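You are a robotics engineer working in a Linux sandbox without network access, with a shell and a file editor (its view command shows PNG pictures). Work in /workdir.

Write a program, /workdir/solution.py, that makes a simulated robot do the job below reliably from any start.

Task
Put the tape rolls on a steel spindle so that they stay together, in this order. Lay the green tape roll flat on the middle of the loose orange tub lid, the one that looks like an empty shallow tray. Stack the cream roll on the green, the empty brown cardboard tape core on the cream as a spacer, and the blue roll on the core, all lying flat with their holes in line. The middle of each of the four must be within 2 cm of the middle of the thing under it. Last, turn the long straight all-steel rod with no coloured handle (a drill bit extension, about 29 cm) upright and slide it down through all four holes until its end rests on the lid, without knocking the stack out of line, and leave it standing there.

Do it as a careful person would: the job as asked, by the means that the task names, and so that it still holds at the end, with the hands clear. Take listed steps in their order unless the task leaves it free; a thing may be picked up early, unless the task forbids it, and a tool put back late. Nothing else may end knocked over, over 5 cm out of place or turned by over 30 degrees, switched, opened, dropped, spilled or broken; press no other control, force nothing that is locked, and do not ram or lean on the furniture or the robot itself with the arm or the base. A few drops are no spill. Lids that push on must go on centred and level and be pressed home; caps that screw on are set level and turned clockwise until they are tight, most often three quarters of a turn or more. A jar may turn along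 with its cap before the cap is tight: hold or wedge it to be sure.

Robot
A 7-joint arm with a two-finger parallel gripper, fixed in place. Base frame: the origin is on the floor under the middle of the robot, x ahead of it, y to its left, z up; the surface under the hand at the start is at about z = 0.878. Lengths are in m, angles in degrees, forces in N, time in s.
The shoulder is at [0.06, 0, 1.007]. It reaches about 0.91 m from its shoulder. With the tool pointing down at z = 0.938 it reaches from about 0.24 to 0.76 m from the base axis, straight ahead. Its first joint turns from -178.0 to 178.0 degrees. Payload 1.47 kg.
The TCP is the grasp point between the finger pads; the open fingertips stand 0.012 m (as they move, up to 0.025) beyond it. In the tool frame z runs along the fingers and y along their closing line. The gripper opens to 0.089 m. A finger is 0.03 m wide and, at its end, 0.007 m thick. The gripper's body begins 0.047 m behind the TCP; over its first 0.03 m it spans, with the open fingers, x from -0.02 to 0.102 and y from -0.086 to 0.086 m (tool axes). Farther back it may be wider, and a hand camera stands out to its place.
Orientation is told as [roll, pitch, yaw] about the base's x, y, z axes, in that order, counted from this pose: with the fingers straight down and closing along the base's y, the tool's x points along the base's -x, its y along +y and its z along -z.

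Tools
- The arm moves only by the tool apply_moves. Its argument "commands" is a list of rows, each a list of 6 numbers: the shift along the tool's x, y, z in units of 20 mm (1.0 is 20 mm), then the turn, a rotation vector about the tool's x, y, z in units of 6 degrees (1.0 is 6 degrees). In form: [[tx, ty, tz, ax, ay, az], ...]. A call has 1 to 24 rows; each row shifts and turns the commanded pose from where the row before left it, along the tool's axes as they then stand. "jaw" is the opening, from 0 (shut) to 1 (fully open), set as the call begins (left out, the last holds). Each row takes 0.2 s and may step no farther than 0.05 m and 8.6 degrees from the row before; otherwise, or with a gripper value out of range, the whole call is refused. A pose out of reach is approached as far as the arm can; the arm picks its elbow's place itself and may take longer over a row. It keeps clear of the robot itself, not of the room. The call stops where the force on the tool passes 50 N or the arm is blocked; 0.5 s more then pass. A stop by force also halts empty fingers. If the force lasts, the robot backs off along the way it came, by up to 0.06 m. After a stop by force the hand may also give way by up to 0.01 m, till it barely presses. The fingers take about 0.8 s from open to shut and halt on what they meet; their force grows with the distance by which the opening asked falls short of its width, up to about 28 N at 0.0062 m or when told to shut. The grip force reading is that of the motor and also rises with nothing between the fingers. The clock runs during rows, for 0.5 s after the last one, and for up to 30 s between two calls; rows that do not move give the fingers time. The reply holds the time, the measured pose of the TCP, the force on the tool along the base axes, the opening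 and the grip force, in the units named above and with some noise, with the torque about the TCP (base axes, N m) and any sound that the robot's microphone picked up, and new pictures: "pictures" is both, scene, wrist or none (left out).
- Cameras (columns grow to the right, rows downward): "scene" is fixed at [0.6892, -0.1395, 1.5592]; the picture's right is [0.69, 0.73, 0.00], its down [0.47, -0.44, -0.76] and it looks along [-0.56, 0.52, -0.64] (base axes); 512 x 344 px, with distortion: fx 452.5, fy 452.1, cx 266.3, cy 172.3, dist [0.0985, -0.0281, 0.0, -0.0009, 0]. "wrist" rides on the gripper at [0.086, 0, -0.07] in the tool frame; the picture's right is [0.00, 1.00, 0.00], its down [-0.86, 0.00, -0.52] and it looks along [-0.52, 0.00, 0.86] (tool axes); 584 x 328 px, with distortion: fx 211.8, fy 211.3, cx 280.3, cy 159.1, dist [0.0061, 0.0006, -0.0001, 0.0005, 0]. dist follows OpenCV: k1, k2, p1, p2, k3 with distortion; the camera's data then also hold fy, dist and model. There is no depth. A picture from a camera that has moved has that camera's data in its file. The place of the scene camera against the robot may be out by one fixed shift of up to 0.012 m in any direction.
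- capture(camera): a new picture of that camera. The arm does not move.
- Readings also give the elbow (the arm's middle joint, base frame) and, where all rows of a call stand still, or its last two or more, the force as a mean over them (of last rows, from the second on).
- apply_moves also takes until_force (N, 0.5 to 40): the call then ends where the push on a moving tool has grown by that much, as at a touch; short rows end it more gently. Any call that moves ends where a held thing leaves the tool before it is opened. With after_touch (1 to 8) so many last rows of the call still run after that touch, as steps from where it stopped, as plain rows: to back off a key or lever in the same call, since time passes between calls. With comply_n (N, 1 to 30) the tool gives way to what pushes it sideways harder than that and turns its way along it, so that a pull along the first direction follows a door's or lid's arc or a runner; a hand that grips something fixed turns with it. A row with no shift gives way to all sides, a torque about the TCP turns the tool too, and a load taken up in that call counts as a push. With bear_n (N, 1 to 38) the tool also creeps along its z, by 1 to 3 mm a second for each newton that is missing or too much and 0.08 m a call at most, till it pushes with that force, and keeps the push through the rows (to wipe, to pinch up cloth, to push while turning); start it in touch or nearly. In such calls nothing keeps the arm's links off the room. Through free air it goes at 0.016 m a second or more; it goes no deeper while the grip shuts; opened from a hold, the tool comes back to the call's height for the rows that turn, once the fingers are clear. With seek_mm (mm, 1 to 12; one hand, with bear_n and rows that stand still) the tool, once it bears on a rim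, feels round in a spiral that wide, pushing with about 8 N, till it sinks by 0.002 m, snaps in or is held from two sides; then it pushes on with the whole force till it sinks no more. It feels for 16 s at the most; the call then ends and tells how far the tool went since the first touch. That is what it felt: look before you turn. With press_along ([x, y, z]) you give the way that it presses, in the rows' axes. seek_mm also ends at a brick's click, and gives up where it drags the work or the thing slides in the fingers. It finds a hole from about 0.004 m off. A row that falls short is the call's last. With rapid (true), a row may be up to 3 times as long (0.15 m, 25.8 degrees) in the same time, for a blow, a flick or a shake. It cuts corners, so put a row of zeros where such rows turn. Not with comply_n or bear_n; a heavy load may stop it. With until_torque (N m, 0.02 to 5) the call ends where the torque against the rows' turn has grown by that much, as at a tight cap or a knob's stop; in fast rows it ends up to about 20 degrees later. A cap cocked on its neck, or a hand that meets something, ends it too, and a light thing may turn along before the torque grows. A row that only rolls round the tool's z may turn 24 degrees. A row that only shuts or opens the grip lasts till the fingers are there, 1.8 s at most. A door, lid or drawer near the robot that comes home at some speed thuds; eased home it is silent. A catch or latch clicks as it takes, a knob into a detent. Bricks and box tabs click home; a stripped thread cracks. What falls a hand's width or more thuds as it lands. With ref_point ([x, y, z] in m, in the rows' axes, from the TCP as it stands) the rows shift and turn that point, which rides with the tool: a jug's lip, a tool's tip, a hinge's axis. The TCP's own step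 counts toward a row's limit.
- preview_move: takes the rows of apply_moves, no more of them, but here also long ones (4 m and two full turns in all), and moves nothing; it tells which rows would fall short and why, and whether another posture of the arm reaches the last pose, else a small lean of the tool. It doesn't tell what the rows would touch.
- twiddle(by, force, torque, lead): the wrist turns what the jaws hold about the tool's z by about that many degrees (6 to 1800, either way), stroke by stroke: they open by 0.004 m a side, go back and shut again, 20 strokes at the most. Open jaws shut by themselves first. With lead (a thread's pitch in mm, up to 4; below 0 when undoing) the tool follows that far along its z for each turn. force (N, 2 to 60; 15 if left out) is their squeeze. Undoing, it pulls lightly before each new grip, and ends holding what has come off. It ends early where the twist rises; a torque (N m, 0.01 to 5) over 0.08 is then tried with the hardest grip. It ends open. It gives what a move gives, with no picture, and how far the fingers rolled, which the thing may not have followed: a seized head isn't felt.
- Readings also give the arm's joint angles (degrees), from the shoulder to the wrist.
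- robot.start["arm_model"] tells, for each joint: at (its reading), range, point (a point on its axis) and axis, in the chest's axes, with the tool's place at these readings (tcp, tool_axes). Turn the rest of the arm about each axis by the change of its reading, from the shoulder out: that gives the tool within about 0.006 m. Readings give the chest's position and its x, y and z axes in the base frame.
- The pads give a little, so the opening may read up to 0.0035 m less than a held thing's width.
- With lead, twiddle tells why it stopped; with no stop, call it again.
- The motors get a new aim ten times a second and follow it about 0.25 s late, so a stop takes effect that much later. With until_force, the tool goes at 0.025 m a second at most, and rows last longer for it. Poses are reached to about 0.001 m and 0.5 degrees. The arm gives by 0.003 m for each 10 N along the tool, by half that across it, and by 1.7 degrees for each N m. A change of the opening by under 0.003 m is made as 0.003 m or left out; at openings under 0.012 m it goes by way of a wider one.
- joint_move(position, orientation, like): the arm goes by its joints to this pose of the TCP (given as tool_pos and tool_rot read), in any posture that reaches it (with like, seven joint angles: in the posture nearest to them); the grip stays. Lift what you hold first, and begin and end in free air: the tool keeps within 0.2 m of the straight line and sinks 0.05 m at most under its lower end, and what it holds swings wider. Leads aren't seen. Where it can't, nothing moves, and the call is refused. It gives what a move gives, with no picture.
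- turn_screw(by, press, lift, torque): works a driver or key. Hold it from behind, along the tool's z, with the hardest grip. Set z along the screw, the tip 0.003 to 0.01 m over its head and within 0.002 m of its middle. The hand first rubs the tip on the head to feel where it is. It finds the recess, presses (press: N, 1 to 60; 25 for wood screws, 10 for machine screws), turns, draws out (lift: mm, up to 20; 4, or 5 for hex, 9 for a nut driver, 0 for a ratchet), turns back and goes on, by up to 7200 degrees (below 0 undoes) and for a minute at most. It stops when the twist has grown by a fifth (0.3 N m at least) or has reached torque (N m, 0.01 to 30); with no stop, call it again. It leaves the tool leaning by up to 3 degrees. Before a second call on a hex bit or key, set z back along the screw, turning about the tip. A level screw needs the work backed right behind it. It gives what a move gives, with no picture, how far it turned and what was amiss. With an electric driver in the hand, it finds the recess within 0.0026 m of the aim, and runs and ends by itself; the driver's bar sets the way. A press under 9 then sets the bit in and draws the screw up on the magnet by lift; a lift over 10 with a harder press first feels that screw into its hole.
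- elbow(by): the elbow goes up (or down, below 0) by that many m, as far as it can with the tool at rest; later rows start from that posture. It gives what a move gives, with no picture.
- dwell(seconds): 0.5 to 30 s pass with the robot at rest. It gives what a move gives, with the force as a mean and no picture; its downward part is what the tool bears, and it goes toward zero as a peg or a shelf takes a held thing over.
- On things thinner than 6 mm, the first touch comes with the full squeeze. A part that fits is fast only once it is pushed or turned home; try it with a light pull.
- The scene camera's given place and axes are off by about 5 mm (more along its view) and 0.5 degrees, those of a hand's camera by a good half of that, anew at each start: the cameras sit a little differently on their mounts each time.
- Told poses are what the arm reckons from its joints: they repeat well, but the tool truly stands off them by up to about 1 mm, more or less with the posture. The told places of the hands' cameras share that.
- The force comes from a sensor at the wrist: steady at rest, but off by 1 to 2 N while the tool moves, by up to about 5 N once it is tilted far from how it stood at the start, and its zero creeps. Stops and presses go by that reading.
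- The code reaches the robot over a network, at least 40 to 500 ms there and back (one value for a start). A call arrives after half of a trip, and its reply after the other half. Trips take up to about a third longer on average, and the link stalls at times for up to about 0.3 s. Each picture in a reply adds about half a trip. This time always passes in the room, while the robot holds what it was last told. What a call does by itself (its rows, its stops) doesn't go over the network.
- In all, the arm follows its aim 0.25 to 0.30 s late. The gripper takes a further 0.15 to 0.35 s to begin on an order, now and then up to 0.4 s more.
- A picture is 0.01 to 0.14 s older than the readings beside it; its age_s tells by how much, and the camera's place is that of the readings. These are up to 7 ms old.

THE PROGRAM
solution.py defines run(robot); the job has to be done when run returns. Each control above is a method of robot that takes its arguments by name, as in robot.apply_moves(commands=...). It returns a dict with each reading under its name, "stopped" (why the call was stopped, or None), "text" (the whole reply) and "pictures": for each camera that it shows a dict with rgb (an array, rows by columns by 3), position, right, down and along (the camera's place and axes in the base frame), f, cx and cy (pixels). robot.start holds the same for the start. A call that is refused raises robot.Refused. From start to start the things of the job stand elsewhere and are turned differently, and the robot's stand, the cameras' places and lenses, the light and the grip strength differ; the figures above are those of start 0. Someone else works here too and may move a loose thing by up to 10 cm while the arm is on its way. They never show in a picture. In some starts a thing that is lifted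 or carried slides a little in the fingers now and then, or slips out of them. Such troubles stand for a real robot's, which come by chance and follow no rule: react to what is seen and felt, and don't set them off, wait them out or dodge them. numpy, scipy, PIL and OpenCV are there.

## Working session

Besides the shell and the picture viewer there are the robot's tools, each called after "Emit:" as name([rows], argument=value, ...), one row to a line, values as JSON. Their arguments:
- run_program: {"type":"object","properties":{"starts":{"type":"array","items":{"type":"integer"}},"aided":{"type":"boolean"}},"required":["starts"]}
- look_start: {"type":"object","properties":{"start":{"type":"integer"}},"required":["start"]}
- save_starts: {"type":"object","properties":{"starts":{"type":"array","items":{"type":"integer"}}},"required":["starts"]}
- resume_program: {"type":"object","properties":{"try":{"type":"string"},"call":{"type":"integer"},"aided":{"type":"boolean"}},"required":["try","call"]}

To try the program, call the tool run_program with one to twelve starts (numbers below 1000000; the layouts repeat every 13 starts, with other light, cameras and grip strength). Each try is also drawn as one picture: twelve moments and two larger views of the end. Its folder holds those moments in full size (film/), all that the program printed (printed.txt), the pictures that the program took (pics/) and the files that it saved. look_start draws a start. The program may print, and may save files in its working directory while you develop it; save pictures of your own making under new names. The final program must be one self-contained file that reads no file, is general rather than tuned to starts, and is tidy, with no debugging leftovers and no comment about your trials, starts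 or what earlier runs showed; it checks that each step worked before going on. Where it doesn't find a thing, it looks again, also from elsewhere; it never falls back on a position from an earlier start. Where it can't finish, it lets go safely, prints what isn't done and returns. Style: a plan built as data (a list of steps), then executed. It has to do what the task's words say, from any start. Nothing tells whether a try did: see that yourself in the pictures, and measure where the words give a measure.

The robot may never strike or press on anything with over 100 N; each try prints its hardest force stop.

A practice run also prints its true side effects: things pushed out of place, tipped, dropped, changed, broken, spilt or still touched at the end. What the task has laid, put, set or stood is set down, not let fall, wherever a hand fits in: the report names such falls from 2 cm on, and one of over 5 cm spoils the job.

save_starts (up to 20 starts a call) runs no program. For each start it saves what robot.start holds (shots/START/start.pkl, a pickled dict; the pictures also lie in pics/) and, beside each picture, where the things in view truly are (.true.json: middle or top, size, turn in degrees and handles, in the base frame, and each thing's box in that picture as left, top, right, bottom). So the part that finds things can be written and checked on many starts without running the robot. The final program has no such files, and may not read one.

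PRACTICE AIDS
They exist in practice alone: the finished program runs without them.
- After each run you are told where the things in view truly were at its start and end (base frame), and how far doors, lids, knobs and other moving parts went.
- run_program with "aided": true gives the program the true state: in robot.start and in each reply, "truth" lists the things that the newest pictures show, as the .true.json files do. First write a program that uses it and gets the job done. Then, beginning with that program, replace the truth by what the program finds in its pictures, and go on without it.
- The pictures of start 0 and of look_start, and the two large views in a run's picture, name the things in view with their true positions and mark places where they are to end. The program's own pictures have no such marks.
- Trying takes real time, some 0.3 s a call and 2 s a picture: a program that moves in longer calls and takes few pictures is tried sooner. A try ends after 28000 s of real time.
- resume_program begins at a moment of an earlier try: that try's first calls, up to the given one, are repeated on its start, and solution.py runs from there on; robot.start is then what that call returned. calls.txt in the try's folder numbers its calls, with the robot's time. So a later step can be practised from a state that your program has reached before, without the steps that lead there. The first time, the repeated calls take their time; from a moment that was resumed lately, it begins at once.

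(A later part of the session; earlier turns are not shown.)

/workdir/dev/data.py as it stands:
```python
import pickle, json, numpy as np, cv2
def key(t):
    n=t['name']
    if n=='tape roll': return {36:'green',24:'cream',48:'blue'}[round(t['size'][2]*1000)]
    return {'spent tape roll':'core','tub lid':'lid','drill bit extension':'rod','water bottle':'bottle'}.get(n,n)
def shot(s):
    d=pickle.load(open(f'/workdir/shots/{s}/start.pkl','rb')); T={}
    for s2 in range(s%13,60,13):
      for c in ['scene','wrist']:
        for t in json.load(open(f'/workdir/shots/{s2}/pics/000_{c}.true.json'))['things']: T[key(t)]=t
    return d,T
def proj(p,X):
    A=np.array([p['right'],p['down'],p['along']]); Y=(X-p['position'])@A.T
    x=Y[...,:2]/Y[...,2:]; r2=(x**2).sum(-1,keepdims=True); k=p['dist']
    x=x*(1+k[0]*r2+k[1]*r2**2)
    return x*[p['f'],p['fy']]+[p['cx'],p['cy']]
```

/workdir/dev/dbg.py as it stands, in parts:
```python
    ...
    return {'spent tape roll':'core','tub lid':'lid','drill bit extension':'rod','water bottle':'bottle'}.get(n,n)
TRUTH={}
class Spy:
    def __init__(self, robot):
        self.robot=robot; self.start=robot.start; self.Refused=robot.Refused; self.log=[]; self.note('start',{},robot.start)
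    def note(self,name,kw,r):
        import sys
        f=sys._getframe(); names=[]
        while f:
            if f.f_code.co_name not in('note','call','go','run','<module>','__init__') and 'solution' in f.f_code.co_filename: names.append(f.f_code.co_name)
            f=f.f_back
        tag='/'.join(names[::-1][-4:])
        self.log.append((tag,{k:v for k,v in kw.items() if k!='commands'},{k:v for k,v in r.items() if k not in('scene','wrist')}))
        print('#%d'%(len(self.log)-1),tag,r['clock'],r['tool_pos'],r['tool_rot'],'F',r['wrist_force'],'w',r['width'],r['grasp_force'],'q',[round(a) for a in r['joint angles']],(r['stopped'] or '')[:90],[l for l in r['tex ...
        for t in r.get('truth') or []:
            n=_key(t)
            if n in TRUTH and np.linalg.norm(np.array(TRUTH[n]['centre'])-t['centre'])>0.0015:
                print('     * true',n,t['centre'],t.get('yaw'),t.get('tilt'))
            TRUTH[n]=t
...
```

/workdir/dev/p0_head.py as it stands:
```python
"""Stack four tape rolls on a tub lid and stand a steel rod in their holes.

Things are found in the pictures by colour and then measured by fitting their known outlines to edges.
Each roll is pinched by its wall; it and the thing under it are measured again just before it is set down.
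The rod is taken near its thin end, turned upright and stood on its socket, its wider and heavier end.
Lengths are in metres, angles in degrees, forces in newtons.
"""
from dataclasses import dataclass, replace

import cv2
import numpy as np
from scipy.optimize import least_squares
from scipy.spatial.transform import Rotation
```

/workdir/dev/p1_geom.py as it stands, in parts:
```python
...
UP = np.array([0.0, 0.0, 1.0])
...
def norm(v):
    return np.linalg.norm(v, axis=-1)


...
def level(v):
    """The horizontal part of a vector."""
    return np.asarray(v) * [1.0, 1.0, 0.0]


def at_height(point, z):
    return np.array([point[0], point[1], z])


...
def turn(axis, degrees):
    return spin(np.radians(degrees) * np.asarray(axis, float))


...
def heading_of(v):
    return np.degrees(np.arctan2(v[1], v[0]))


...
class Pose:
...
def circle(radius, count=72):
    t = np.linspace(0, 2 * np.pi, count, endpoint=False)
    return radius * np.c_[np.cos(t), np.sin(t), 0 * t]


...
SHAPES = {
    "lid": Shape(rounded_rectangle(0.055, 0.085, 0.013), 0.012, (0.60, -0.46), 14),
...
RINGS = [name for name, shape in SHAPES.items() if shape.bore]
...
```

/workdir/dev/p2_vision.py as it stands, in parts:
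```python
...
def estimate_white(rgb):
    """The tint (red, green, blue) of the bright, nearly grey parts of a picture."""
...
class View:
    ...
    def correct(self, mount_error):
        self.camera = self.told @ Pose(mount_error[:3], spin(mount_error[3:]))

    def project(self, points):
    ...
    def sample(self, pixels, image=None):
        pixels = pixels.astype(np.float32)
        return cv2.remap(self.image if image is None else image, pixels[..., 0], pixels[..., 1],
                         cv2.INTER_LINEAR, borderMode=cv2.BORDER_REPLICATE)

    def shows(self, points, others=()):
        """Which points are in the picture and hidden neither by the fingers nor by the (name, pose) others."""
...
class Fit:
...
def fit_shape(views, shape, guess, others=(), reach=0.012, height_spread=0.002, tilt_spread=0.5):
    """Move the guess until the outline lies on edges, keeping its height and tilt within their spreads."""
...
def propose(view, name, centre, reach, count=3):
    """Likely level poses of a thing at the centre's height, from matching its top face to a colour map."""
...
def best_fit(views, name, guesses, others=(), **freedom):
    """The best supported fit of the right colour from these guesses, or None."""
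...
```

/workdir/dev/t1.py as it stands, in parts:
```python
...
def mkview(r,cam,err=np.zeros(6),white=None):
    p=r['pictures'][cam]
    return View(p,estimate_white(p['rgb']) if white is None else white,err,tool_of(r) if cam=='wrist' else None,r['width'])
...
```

```bash
cd /workdir/dev && python3 - <<'E'
s=open('dbg.py').read()
s=s.replace("TRUTH={}\n","TRUTH={}\n_f=open('trace.txt','w')\n_print=print\ndef trace(*a): _print(*a,file=_f,flush=True)\ndef print(*a): trace('>>>',*a); _print(*a)\n")
s=s.replace("        print('#%d'","        trace('#%d'").replace("                print('     * true'","                trace('     * true'")
open('dbg.py','w').write(s)
E
cat > p3_scene.py <<'E'
def calibrate(views, fits, table):
    """Fit the hand camera's mounting error, the table's height and the things' poses to all views at once."""
    names = list(fits)
    spread = np.r_[[0.003] * 3, np.radians([0.3] * 3), 0.02, np.tile([0.02, 0.02, 0.001, 0.1], len(names))] / 4

    def unpack(x):
        for view in views:
            view.correct(x[:6])
        poses = {}
        for name, (dx, dy, dz, yaw) in zip(names, x[7:].reshape(-1, 4)):
            start = fits[name].pose
            poses[name] = Pose(at_height(start.p, table + x[6] + SHAPES[name].height / 2) + [dx, dy, dz],
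                               turn(UP, heading_of(start.R[:, 0]) + np.degrees(yaw)))
        return poses

    def misfit(x):
        poses = unpack(x)
        errors = np.concatenate([e.misfit(poses[name]) for name in names for e in fits[name].edges])
        return np.r_[np.sign(errors) * 2 * np.sqrt(np.log1p((errors / 2) ** 2)), x / spread]

    x = least_squares(misfit, np.zeros(len(spread)), x_scale=spread, max_nfev=25).x
    return x[:6], table + x[6], unpack(x)


def raised_points(views, table):
    """Points that stand above the table, by sweeping a level plane through three neighbouring views."""
    main = views[0]
    pixels = np.stack(np.meshgrid(*map(np.arange, main.size)), axis=-1)
    rays = main.rays(pixels).reshape(*pixels.shape[:2], 3)
    rays = rays / np.maximum(-rays[..., 2:], 0.3)
    heights = table + np.r_[-0.9, -0.6, -0.4, -0.25, -0.15, -0.1, -0.06, -0.04, np.arange(-0.024, 0.26, 0.004)]

    def detail(view):
        grey = np.log(view.image.mean(axis=2))
        return grey - cv2.GaussianBlur(grey, (0, 0), 3)

    def window(image):
        return cv2.GaussianBlur(image, (0, 0), 2.5)

    def point(z):
        return main.camera.p + rays * (main.camera.p[2] - z)[..., None]

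    details = [detail(view) for view in views]
    energy = window(details[0] ** 2)
    costs = np.zeros((len(heights), *energy.shape), np.float32)
    for cost, z in zip(costs, heights):
        for view, image in zip(views[1:], details[1:]):
            other = view.sample(view.project(point(z)), image)
            cost += window((other - details[0]) ** 2) / (energy + window(other ** 2) + 0.0005) / (len(views) - 1)
    z, cost = heights[costs.argmin(axis=0)], costs.min(axis=0)
    rival = np.where(np.abs(heights[:, None, None] - z) > 0.025, costs, 9).min(axis=0)
    points = point(z)
    sure = (cost < 0.2) & (rival > 1.5 * cost + 0.05) & (np.abs(details[0]) > 0.04) & (rays[..., 2] < -0.99)
    sure &= (z > table + 0.010) & (z < heights[-1])
    for view in views:
        sure &= view.shows(points)
    for _ in range(2):
        alike = sum(np.roll(sure, (i, j), (0, 1)) & (np.abs(np.roll(z, (i, j), (0, 1)) - z) < 0.01)
                    for i in range(-3, 4) for j in range(-3, 4))
        sure &= alike >= 8
    return np.unique(np.round(points[sure] / 0.005), axis=0) * 0.005


E
cat > t3.py <<'E'
from t1 import *
import glob,sys
exec(open('p3_scene.py').read())
ims=[]
for run in sorted(glob.glob('/workdir/runs/005_*')):
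    L=pickle.load(open(run+'/log.pkl','rb')); s=int(run.split('start')[1]); T=shot(s)[1]
    P=[r for t,k,r in L[1:] if r.get('pictures')]
    t0=time.time()
    white=np.median([estimate_white(r['pictures']['wrist']['rgb']) for r in P[:6]],0)
    V=[mkview(r,'wrist',white=white) for r in P[:6]]
    err=np.zeros(6); table=0.89; fits={}
    for n,sh in SHAPES.items():
        c=np.array(T[n]['centre'])+0.006; c[2]=table+sh.height/2
        es=[]
        for v in V:
            f=best_fit([v],n,propose(v,n,c,0.15),height_spread=0.02)
            if f: es.append(f)
        fits[n]=Fit(es[0].pose,[f.edges[0] for f in es])
    err,table,poses=calibrate(V,fits,table)
    print(s,[len(f.edges) for f in fits.values()],err[:3]*1000,np.degrees(err[3:])*10,round(table,4),*[(poses[n].p-T[n]['centre'])*1000 for n in poses],round(time.time()-t0,1))
    for r in P[6:]:
        v=mkview(r,'wrist',err,white)
        o=[]
        for n in SHAPES:
            f=fit_shape([v],SHAPES[n],poses[n],height_spread=0.02)
            if f.good and f.count>90: o+=[n,(f.pose.p-poses[n].p)*1000]
        print('      ',*o)
    t0=time.time()
    C=[raised_points(V[:3],table),raised_points(V[3:],table)]; print('   cloud',[len(c) for c in C],round(time.time()-t0,1))
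    im=np.full((400,400,3),255,np.uint8); o=np.array(T['lid']['centre'])+[0.05,0.12,0]
    px=lambda p:tuple(np.round(200+(p[:2]-o[:2])*[400,-400]).astype(int))
    for n in RINGS+['bottle']: cv2.circle(im,px(np.array(T[n]['centre'])),int(T[n]['size'][0]*200),(0,0,0),1)
    c=np.vstack(C); c=c[np.argsort(c[:,2])]
    col=cv2.applyColorMap(np.clip((c[:,2]-table)/0.22*255,0,255).astype(np.uint8)[:,None],cv2.COLORMAP_JET)[:,0]
    for p,k in zip(c,col): cv2.circle(im,px(p),1,tuple(map(int,k)),-1)
    b=np.array(T['bottle']['centre']); print('   bottle top',np.sort(c[norm(level(c-b))<0.04,2])[-5:]*1000)
    ims.append(im)
    if s==7: cv2.imwrite('/workdir/v/b.png',np.hstack([P[0]['pictures']['wrist']['rgb'],P[3]['pictures']['wrist']['rgb']])[...,::-1])
out=np.vstack([np.hstack(ims[:3]),np.hstack(ims[3:6]),cv2.copyMakeBorder(cv2.imread('/workdir/v/b.png'),0,0,0,32,0)])
cv2.imwrite('/workdir/v/a.png',out)
E
python3 -W ignore t3.py
```

```text
1 [6, 6, 6, 6, 6] [ 2.8 -0.8  0.1] [-2.   1.7  0.4] 0.8975 [1.2 1.6 0. ] [ 1.1 -0.1 -0.3] [1.7 1.3 0.1] [ 1.7  0.1 -0.4] [3.  0.6 0.1] 2.5
       green [ 0.3 -0.1  1.1] cream [ 0.5 -1.2  1.7] core [-0.1 -1.2  0.7]
       cream [-0.6 -2.1  0.7] blue [-1.4 -2.3  1.4]
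       cream [-1.2 -2.2  0.2]
   cloud [4370, 4936] 6.2
   bottle top [995. 995. 995. 995. 995.]
10 [6, 6, 6, 6, 6] [0.5 2.  0.8] [-5.2 -3.2 -0.2] 0.8922 [-0.2 -0.7 -5.4] [ 0.8 -0.6 -5.4] [ 0.7  0.7 -5.5] [ 1.2 -0.7 -5.5] [ 1.5 -0.4 -5.3] 2.5
       green [ 0.5 -0.   1. ] core [ 0.5 -1.1  0.5]
       cream [-0.5  0.2  0.9] blue [-1.4 -0.   0.9]
       cream [-0.8  0.   1. ]
   cloud [4228, 4746] 5.6
   bottle top [1015. 1015. 1015. 1015. 1015.]
11 [6, 6, 6, 6, 6] [1.9 2.3 0.1] [-1.2  3.6 -1.4] 0.8939 [-1.4  1.  -3.6] [-1.2 -0.  -3.6] [-1.6  1.1 -3. ] [-0.9  1.  -4.1] [-0.8  1.5 -4.3] 2.2
       green [1.1 0.2 1.1] core [ 1.  -0.6  0.6]
       cream [ 0.  -0.2  0.8] blue [-0.9 -0.2  0.8]
      
   cloud [4251, 6089] 5.5
   bottle top [1020. 1020. 1020. 1020. 1020.]
17 [6, 6, 6, 6, 6] [ 1.6 -1.  -0.1] [-1.7  0.1 -1.4] 0.8939 [-1.2 -0.5 -3.5] [-0.3 -1.1 -3.5] [-1.8 -0.9 -3.2] [-1.  -0.3 -3.8] [-0.9  0.3 -4.5] 2.0
       green [1.6 0.3 1.7] core [ 1.5 -0.7  1. ]
   cloud [4621, 5943] 5.8
   bottle top [1010. 1010. 1010. 1010. 1015.]
18 [6, 6, 6, 6, 6] [ 2.4 -0.   0.2] [-3.1  1.4  2.3] 0.8938 [-1.6 -1.4 -3.7] [-1.5 -2.6 -3.5] [-1.5 -0.9 -3.1] [-1.  -2.7 -4.1] [-0.4 -2.2 -4.7] 2.2
       green [1.3 0.9 1.8] core [ 1.2 -0.1  1.1]
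   cloud [4485, 5877] 6.3
   bottle top [1015. 1015. 1015. 1015. 1015.]
4 [6, 6, 6, 6, 6] [-0.9 -2.8 -0.5] [0.3 0.2 1.1] 0.8929 [-0.4  1.8 -4.6] [-0.1  0.9 -4.8] [-0.8  1.7 -4.1] [-0.5  1.2 -4.9] [-0.   1.5 -5. ] 2.2
       green [1.1 0.5 1.2] core [ 1.  -0.4  0.6]
   cloud [4514, 6369] 6.0
   bottle top [1010. 1010. 1010. 1010. 1010.]
7 [6, 6, 6, 6, 6] [3.7 1.3 0.2] [-2.5  1.6 -1.1] 0.8963 [ 0.3 -0.4 -1.1] [ 0.4 -1.  -0.5] [-0.1 -0.8 -1.4] [ 0.6 -1.  -1.5] [ 0.5 -0.6 -2.2] 2.1
       green [0.4 0.3 1.5] core [ 0.1 -0.6  1.2]
       cream [-0.1 -0.9  0.6] blue [-0.8 -0.7  0.6]
       cream [-0.6 -0.5  0.6]
   cloud [4395, 4148] 6.0
   bottle top [1020. 1020. 1020. 1020. 1020.]
9 [6, 6, 6, 6, 6] [0.5 1.3 0.9] [-0.5 -0.6  0.2] 0.9049 [-0.7  1.1  7.2] [0.5 0.9 7.3] [-0.   1.6  7.3] [0.6 1.9 7.2] [0.5 2.3 7.2] 2.1
       green [-1.2 -0.9  0.1] core [-1.2 -1.7 -0.3]
       cream [ 0.2 -2.9  0.1] blue [-0.3 -3.1  0.5]
      
   cloud [4208, 5186] 5.1Traceback (most recent call last):
  File "/workdir/dev/t3.py", line 32, in <module>
    for n in RINGS+['bottle']: cv2.circle(im,px(np.array(T[n]['centre'])),int(T[n]['size'][0]*200),(0,0,0),1)
                                                         ~^^^
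KeyError: 'bottle'
```

View /workdir/v/a.png

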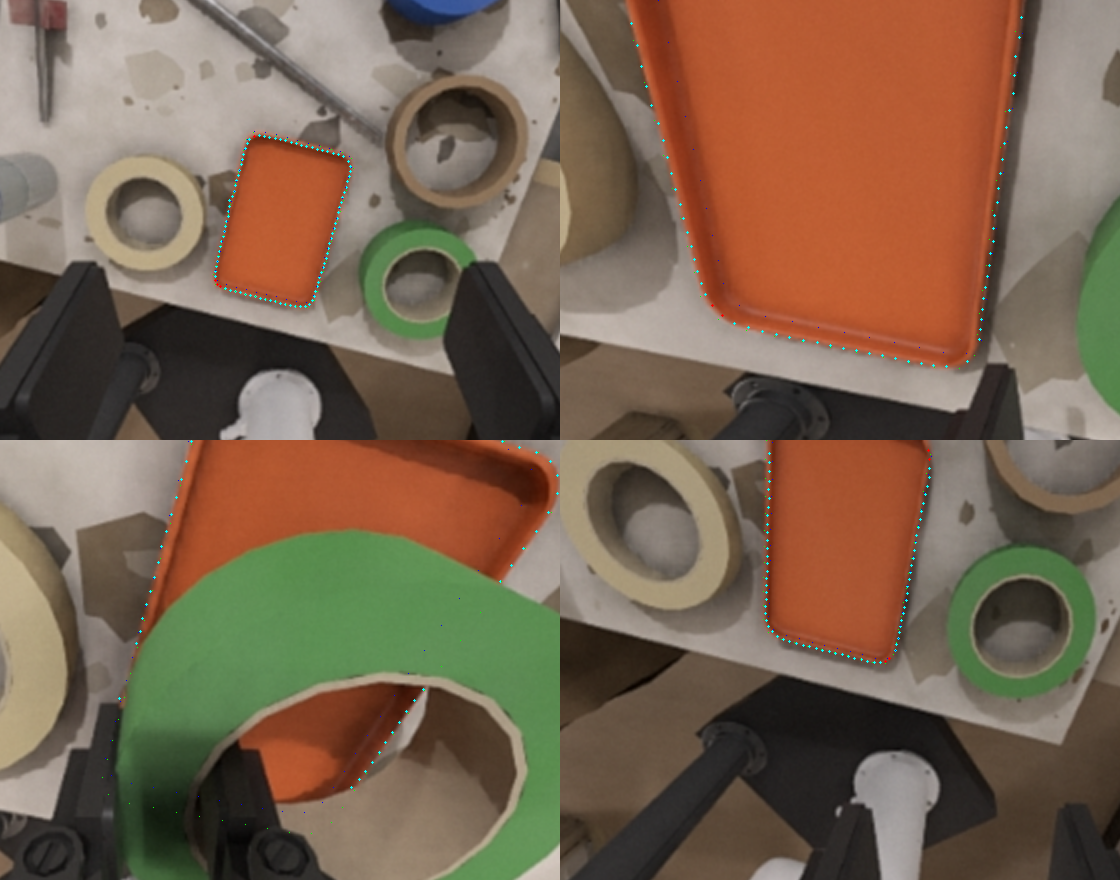

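```bash
cd /workdir; ls; ls dev runs; cat dev/p0_head.py dev/p1_geom.py
```

```text
dev
mont.py
pics
runs
shots
solution.py
start0
v
dev:
data.py
dbg.py
exp1_body.py
exp2.py
kin.py
p0_head.py
p1_geom.py
p2_vision.py
p3_scene.py
p4_arm.py
t1.py
t2.py
t3.py

runs:
002_start0
005_start1
005_start10
005_start11
005_start17
005_start18
005_start4
005_start7
005_start9
"""Stack four tape rolls on a tub lid and stand a steel rod in their holes.

Things are found in the pictures by colour and then measured by fitting their known outlines to edges.
Each roll is pinched by its wall; it and the thing under it are measured again just before it is set down.
The rod is taken near its thin end, turned upright and stood on its socket, its wider and heavier end.
Lengths are in metres, angles in degrees, forces in newtons.
"""
from dataclasses import dataclass, replace

import cv2
import numpy as np
from scipy.optimize import least_squares
from scipy.spatial.transform import Rotation

# ---------------------------------------------------------------- geometry

UP = np.array([0.0, 0.0, 1.0])
TOOL_DOWN = np.diag([-1.0, 1.0, -1.0])


def norm(v):
    return np.linalg.norm(v, axis=-1)


def unit(v):
    return v / (norm(v)[..., None] + 1e-12)


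def level(v):
    """The horizontal part of a vector."""
    return np.asarray(v) * [1.0, 1.0, 0.0]


def at_height(point, z):
    return np.array([point[0], point[1], z])


def spin(vector):
    return Rotation.from_rotvec(vector).as_matrix()


def turn(axis, degrees):
    return spin(np.radians(degrees) * np.asarray(axis, float))


def heading(degrees):
    return turn(UP, degrees)[:, 0]


def heading_of(v):
    return np.degrees(np.arctan2(v[1], v[0]))


def wrap(degrees):
    return (degrees + 180.0) % 360.0 - 180.0


def angle_between(a, b):
    return np.degrees(np.arccos(np.clip(unit(a) @ unit(b), -1.0, 1.0)))


def swing(a, b):
    """The shortest rotation that takes direction a to direction b."""
    return turn(unit(np.cross(a, b)), angle_between(a, b))


def facing(camera_side, lean=0.0):
    """Tool axes with the hand camera on that heading and the fingers leant from straight down towards it."""
    return turn(UP, camera_side) @ turn([0, 1, 0], -lean) @ turn(UP, 180) @ TOOL_DOWN


def ramp(x, low, high):
    return np.clip((x - low) / (high - low), 0.0, 1.0)


@dataclass
class Pose:
    p: np.ndarray
    R: np.ndarray

    def __matmul__(self, other):
        return Pose(self.p + self.R @ other.p, self.R @ other.R)

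    def inverse(self):
        return Pose(-self.R.T @ self.p, self.R.T)

    def outer(self, points):
        return points @ self.R.T + self.p

    def inner(self, points):
        return (points - self.p) @ self.R

    def shifted(self, shift):
        return Pose(self.p + shift, self.R)

    def nudged(self, change):
        """Shifted by change[:3] and turned about its own origin by the rotation vector change[3:]."""
        return Pose(self.p + change[:3], spin(change[3:]) @ self.R)

    @property
    def tilt(self):
        return angle_between(self.R[:, 2], UP)


# ---------------------------------------------------------------- the things and the hand

@dataclass
class Shape:
    """A prism about its own z, with its origin in its middle; a ring if it has a bore."""
    outline: np.ndarray
    height: float
    colour: tuple             # log(red / green) and log(blue / green), against white
    hue_spread: float
    bore: float = 0.0
    rim: float = 0.0          # radius of the best seen edge round the bore
    roughness: float = 0.0004

    @property
    def normals(self):
        tangent = np.roll(self.outline, -1, 0) - np.roll(self.outline, 1, 0)
        return unit(np.cross(tangent, UP))

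    @property
    def radius(self):
        return norm(self.outline).mean()


def circle(radius, count=72):
    t = np.linspace(0, 2 * np.pi, count, endpoint=False)
    return radius * np.c_[np.cos(t), np.sin(t), 0 * t]


def rounded_rectangle(a, b, corner, count=96):
    ring = circle(1.0, 720)
    dense = np.sign(ring + 1e-9) * [a - corner, b - corner, 0] + corner * ring
    dense = np.vstack([dense, dense[:1]])
    run = np.r_[0, np.cumsum(norm(np.diff(dense, axis=0)))]
    even = np.linspace(0, run[-1], count, endpoint=False)
    return np.stack([np.interp(even, run, column) for column in dense.T], axis=1)


SHAPES = {
    "lid": Shape(rounded_rectangle(0.055, 0.085, 0.013), 0.012, (0.60, -0.46), 14),
    "green": Shape(circle(0.0577), 0.036, (-0.43, -0.47), 25, bore=0.038, rim=0.0399),
    "cream": Shape(circle(0.0577), 0.024, (0.045, -0.175), 16, bore=0.038, rim=0.0376),
    "core": Shape(circle(0.0617), 0.036, (0.135, -0.18), 13, bore=0.051, rim=0.0516, roughness=0.0006),
    "blue": Shape(circle(0.0577), 0.048, (-0.37, 0.53), 25, bore=0.038, rim=0.0399),
}
RINGS = [name for name, shape in SHAPES.items() if shape.bore]

ROD_LENGTH, ROD_RADIUS = 0.29, 0.005
SOCKET_LENGTH, SOCKET_RADIUS = 0.04, 0.0085
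FULL_OPENING = 0.089


def fingertip(opening):
    """How far the fingertips stand beyond the TCP; they swing forward as they close."""
    return 0.0255 - 0.0135 * (opening / FULL_OPENING) ** 2.4


def finger_boxes(opening):
    """Boxes (low and high corner, tool frame) round the tips, pads, knuckles and links of both fingers."""
    y, z = opening / 2, fingertip(opening)
    one = np.array([[[-0.013, y, z - 0.006], [0.013, y + 0.009, z]],
                    [[-0.016, y, z - 0.036], [0.016, y + 0.013, z - 0.005]],
                    [[-0.017, y, z - 0.056], [0.017, y + 0.025, z - 0.030]],
                    [[-0.019, y, -0.080], [0.019, y + 0.044, z - 0.050]]])
    other = np.sort(one * [1, -1, 1], axis=1)
    return np.concatenate([one, other])


HAND_BOXES = np.array([[[-0.025, -0.060, -0.077], [0.025, 0.060, -0.047]],
                       [[0.000, -0.025, -0.120], [0.106, 0.025, -0.047]],
                       [[-0.075, -0.060, -0.300], [0.075, 0.060, -0.077]]])
```

```bash
cd /workdir; cat dev/p2_vision.py
```

```text
# ---------------------------------------------------------------- pictures

def estimate_white(rgb):
    """The tint (red, green, blue) of the bright, nearly grey parts of a picture."""
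    logs = np.log(rgb.reshape(-1, 3)[::3] + 4.0)
    bright = logs[(logs[:, 1] > np.percentile(logs[:, 1], 70)) & (logs.max(axis=1) < np.log(254))]
    tint = np.zeros(3)
    for reach in (0.3, 0.15, 0.08):
        grey = bright[np.abs(bright - bright[:, 1:2] - tint).max(axis=1) < reach]
        if len(grey) > 50:
            tint = np.median(grey - grey[:, 1:2], axis=0)
    return np.exp(tint)


class View:
    """A white-balanced picture, scaled so that its bright parts are 1, with its camera and, for the hand camera, the hand."""

    def __init__(self, picture, white, mount_error, tool=None, opening=0.0):
        self.tool, self.opening = tool, opening
        axes = np.array([picture["right"], picture["down"], picture["along"]], float).T
        self.told = Pose(np.array(picture["position"], float), Rotation.from_matrix(axes).as_matrix())
        self.correct(mount_error)
        self.focal = np.array([picture["f"], picture.get("fy", picture["f"])])
        self.middle = np.array([picture["cx"], picture["cy"]])
        self.distortion = np.array(picture.get("dist", np.zeros(5)), float)
        self.size = np.array(picture["rgb"].shape[1::-1])
        image = (cv2.GaussianBlur(picture["rgb"].astype(np.float32), (0, 0), 0.7) + 4) / white
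        self.image = (image / np.percentile(image.mean(axis=2), 90)).astype(np.float32)

    def correct(self, mount_error):
        self.camera = self.told @ Pose(mount_error[:3], spin(mount_error[3:]))

    def project(self, points):
        local = self.camera.inner(points)
        ahead = local[..., 2] > 0.02
        x, y = np.moveaxis(local[..., :2] / np.maximum(local[..., 2:], 0.02), -1, 0)
        k1, k2, p1, p2, k3 = self.distortion
        r2 = x * x + y * y
        near = np.minimum(r2, 1.5 * norm(self.size / 2 / self.focal) ** 2)
        gain = 1 + near * (k1 + near * (k2 + near * k3))
        bent = np.stack([x * gain + 2 * p1 * x * y + p2 * (r2 + 2 * x * x),
                         y * gain + 2 * p2 * x * y + p1 * (r2 + 2 * y * y)], axis=-1)
        return np.where(ahead[..., None], bent * self.focal + self.middle, -1000.0)

    def rays(self, pixels):
        matrix = np.array([[self.focal[0], 0, self.middle[0]], [0, self.focal[1], self.middle[1]], [0, 0, 1]])
        flat = cv2.undistortPoints(np.asarray(pixels, float).reshape(-1, 1, 2), matrix, self.distortion)[:, 0]
        return unit(np.c_[flat, np.ones(len(flat))] @ self.camera.R.T)

    def pixels_per_metre(self, points):
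        return self.focal[0] / np.maximum(self.camera.inner(points)[..., 2], 0.02)

    def sample(self, pixels, image=None):
        pixels = pixels.astype(np.float32)
        return cv2.remap(self.image if image is None else image, pixels[..., 0], pixels[..., 1],
                         cv2.INTER_LINEAR, borderMode=cv2.BORDER_REPLICATE)

    def shows(self, points, others=()):
        """Which points are in the picture and hidden neither by the fingers nor by the (name, pose) others."""
        pixels = self.project(points)
        seen = np.all((pixels > 3) & (pixels < self.size - 4), axis=-1)
        if self.tool is not None:
            eye = self.tool.inner(self.camera.p)
            ray = self.tool.inner(points) - eye + 1e-9
            for low, high in finger_boxes(self.opening):
                a, b = (low - 0.001 - eye) / ray, (high + 0.001 - eye) / ray
                seen &= np.maximum(np.minimum(a, b).max(axis=-1), 0) > np.minimum(np.maximum(a, b).min(axis=-1), 1)
            seen &= pixels[..., 1] < 0.92 * self.size[1]
        for name, pose in others:
            seen &= ~ring_hides(SHAPES[name], pose.inner(self.camera.p), pose.inner(points))
        return seen

    def overhead(self, centre, reach, step):
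        """The points of a level square about the centre, and their pixels."""
        axis = np.arange(-reach, reach + step / 2, step)
        points = centre + np.stack([*np.meshgrid(axis, axis), np.zeros((len(axis), len(axis)))], axis=-1)
        return points, self.project(points)


def ring_hides(shape, eye, points):
    """Which points lie behind a ring as seen from the eye, all in the ring's frame."""
    hidden = np.zeros(points.shape[:-1], bool)
    if shape.bore:
        for z in np.linspace(-0.45, 0.5, 6) * shape.height:
            part = (z - eye[2]) / (points[..., 2] - eye[2] + 1e-9)
            radius = norm(eye[:2] + part[..., None] * (points[..., :2] - eye[:2]))
            hidden |= (part > 0) & (part < 1) & (radius > shape.bore - 0.001) & (radius < shape.radius + 0.002)
    return hidden


def likeness(colours, shape):
    """How much these colours look like the shape's, from 0 to 1."""
    a, b = np.log(colours[..., 0] / colours[..., 1]), np.log(colours[..., 2] / colours[..., 1])
    off_hue = wrap(np.degrees(np.arctan2(b, a)) - heading_of(shape.colour)) / shape.hue_spread
    strength = np.hypot(a, b) / np.hypot(*shape.colour)
    return (np.exp(-0.5 * off_hue ** 2) * ramp(strength, 0.25, 0.7) * (1 - ramp(strength, 2.2, 3.0))
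            * ramp(colours.mean(axis=-1), 0.13, 0.2)).astype(np.float32)


# ---------------------------------------------------------------- fitting outlines

CONTRAST = np.array([[0.12, 1, 0], [0.12, -1, -1], [0.12, 0, 1]])      # brightness counts less than colour


@dataclass
class Edges:
    """Points of a shape's outline (own frame), each with the edge found for it in one view."""
    view: View
    points: np.ndarray
    pixels: np.ndarray
    normals: np.ndarray
    noise: np.ndarray
    expected: int

    def misfit(self, pose):
        return np.sum((self.view.project(pose.outer(self.points)) - self.pixels) * self.normals, axis=1) / self.noise


@dataclass
class Fit:
    pose: Pose
    edges: list
    support: float = 0.0      # the share of the visible outline that lies on edges
    count: int = 0

    @property
    def good(self):
        return self.support > 0.6 and self.count >= 30


def find_edges(view, shape, pose, reach, others):
    """Search across the silhouette and the rim of the bore, up to reach from where the pose puts them."""
    points, normals = shape.outline, shape.normals
    wall_seen = np.sum((pose.inner(view.camera.p) - points) * normals, axis=1) > 0
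    points = points + np.where(wall_seen, -0.5, 0.5)[:, None] * shape.height * UP
    if shape.bore:
        points = np.vstack([points, shape.outline * shape.rim / shape.radius + shape.height / 2 * UP])
        normals = np.vstack([normals, -normals])
    seen = view.shows(pose.outer(points), others)
    points, normals = points[seen], normals[seen]
    if len(points) < 8:
        return Edges(view, np.zeros((0, 3)), np.zeros((0, 2)), np.zeros((0, 2)), np.zeros(0), len(points))
    pixels = view.project(pose.outer(points))
    along = unit(view.project(pose.outer(points + 0.0005 * np.cross(UP, normals))) - pixels)
    across = along[:, ::-1] * [1, -1]
    across *= np.sign(np.sum((view.project(pose.outer(points + 0.0005 * normals)) - pixels) * across, axis=1))[:, None]
    scale = view.pixels_per_metre(pose.outer(points))
    span = np.maximum(reach * scale, 2.5)[:, None]
    offsets = np.arange(-np.ceil(span.max()) - 3, np.ceil(span.max()) + 3.1, 0.5)
    line = pixels[:, None] + offsets[:, None] * across[:, None]
    colours = np.mean([view.sample(line + side * along[:, None]) for side in (-1.2, 0, 1.2)], axis=0)
    own = likeness(colours, shape)
    contrast = norm((colours[:, 7:-3] - colours[:, 3:-7]) @ CONTRAST)
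    inside, outside, offsets = own[:, 1:-9], own[:, 9:-1], offsets[5:-5]
    score = inside * (1 - 0.6 * outside) * contrast / (contrast + 0.06)
    peak = np.zeros(score.shape, bool)
    peak[:, 1:-1] = (contrast[:, 1:-1] >= contrast[:, :-2]) & (contrast[:, 1:-1] > contrast[:, 2:])
    score = score * peak * (contrast > 0.015) * (np.abs(offsets) <= span)
    best = np.clip(np.argmax(score * np.exp(-(offsets / span) ** 2), axis=1), 1, len(offsets) - 2)
    rows = np.arange(len(points))
    before, top, after = (contrast[rows, best + k] for k in (-1, 0, 1))
    offset = offsets[best] + 0.25 * np.clip((before - after) / (before - 2 * top + after - 1e-9), -1, 1)
    found = score[rows, best] > 0.04
    noise = np.hypot(0.35, shape.roughness * scale)
    return Edges(view, points[found], (pixels + offset[:, None] * across)[found], across[found], noise[found],
                 len(points))


def fit_shape(views, shape, guess, others=(), reach=0.012, height_spread=0.002, tilt_spread=0.5):
    """Move the guess until the outline lies on edges, keeping its height and tilt within their spreads."""
    spread = np.array([0.03, 0.03, height_spread, *np.radians([tilt_spread, tilt_spread, 30])]) / 4
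    change, edges = np.zeros(6), []
    for share in (1.0, 0.7, 0.45, 0.3, 0.2, 0.15):
        edges = [find_edges(view, shape, guess.nudged(change), reach * share, others) for view in views]
        if sum(len(e.points) for e in edges) < 12:
            return Fit(guess, edges)

        def misfit(c):
            pose = guess.nudged(c)
            return np.concatenate([e.misfit(pose) for e in edges])

        slope = np.stack([misfit(change + 1e-5 * d) - misfit(change) for d in np.eye(6)], axis=1) / 1e-5
        for _ in range(4):
            error = misfit(change)
            weight = 1 / (1 + (error / max(1.5, 1.5 * np.median(np.abs(error)))) ** 2) ** 2
            change = change - np.linalg.solve(slope.T * weight @ slope + np.diag(spread ** -2),
                                              slope.T * weight @ error + change / spread ** 2)
    pose = guess.nudged(change)
    count = int(sum(np.sum(np.abs(e.misfit(pose)) < 2.5) for e in edges))
    return Fit(pose, edges, count / max(sum(e.expected for e in edges), 1), count)


def top_face(shape):
    """Points on the top of a shape, in its own frame."""
    share = (1 + shape.bore / shape.radius) / 2 if shape.bore else 0.8
    return shape.outline * share + shape.height / 2 * UP


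def has_own_colour(views, name, pose, others=()):
    """Whether the top face at this pose looks more like this thing than like any other."""
    points = pose.outer(top_face(SHAPES[name]))
    colours = np.vstack([view.sample(view.project(points)[None])[0][view.shows(points, others)] for view in views])
    if len(colours) < 10:
        return False
    votes = {other: likeness(colours, shape).mean() for other, shape in SHAPES.items()}
    return votes[name] > 0.35 and max(votes, key=votes.get) == name


def propose(view, name, centre, reach, count=3):
    """Likely level poses of a thing at the centre's height, from matching its top face to a colour map."""
    shape, step = SHAPES[name], 0.003
    points, pixels = view.overhead(centre + shape.height / 2 * UP, reach + 0.1, step)
    own = likeness(view.sample(pixels), shape) * np.all((pixels > 0) & (pixels < view.size), axis=-1)
    axis = np.arange(-35, 36) * step
    x, y = np.meshgrid(axis, axis)
    yaws = [0] if shape.bore else range(0, 180, 10)
    scores = []
    for yaw in yaws:
        if shape.bore:
            outside, hole = np.hypot(x, y) - shape.radius, np.hypot(x, y) < shape.bore - 0.008
            face = (outside < 0) & (np.hypot(x, y) > shape.rim)
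        else:
            local = np.abs(np.dstack([x, y, 0 * x]) @ turn(UP, yaw)) - shape.outline.max(axis=0)
            outside = local[..., :2].max(axis=-1)
            face, hole = outside < 0, np.zeros(x.shape, bool)
        around = (outside > 0.004) & (outside < 0.018)
        kernel = face / face.sum() - 0.5 * around / around.sum() - 0.5 * hole / max(hole.sum(), 1)
        scores.append(cv2.filter2D(own.astype(np.float32), -1, kernel.astype(np.float32),
                                   borderType=cv2.BORDER_CONSTANT))
    score = np.max(scores, axis=0) * (norm(level(points - centre)) <= reach)
    poses = []
    while len(poses) < count and score.max() > 0.12:
        best = np.unravel_index(np.argmax(score), score.shape)
        yaw = yaws[int(np.argmax([s[best] for s in scores]))]
        poses.append(Pose(at_height(points[best], centre[2]), turn(UP, yaw)))
        score[norm(points - points[best]) < 0.02] = 0
    return poses


def best_fit(views, name, guesses, others=(), **freedom):
    """The best supported fit of the right colour from these guesses, or None."""
    best = None
    for guess in guesses:
        fit = fit_shape(views, SHAPES[name], guess, others, **freedom)
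        if fit.good and has_own_colour(views, name, fit.pose, others):
            if best is None or fit.support * fit.count > best.support * best.count:
                best = fit
            if best.support > 0.85 and best.count > 60:
                break
    return best
```

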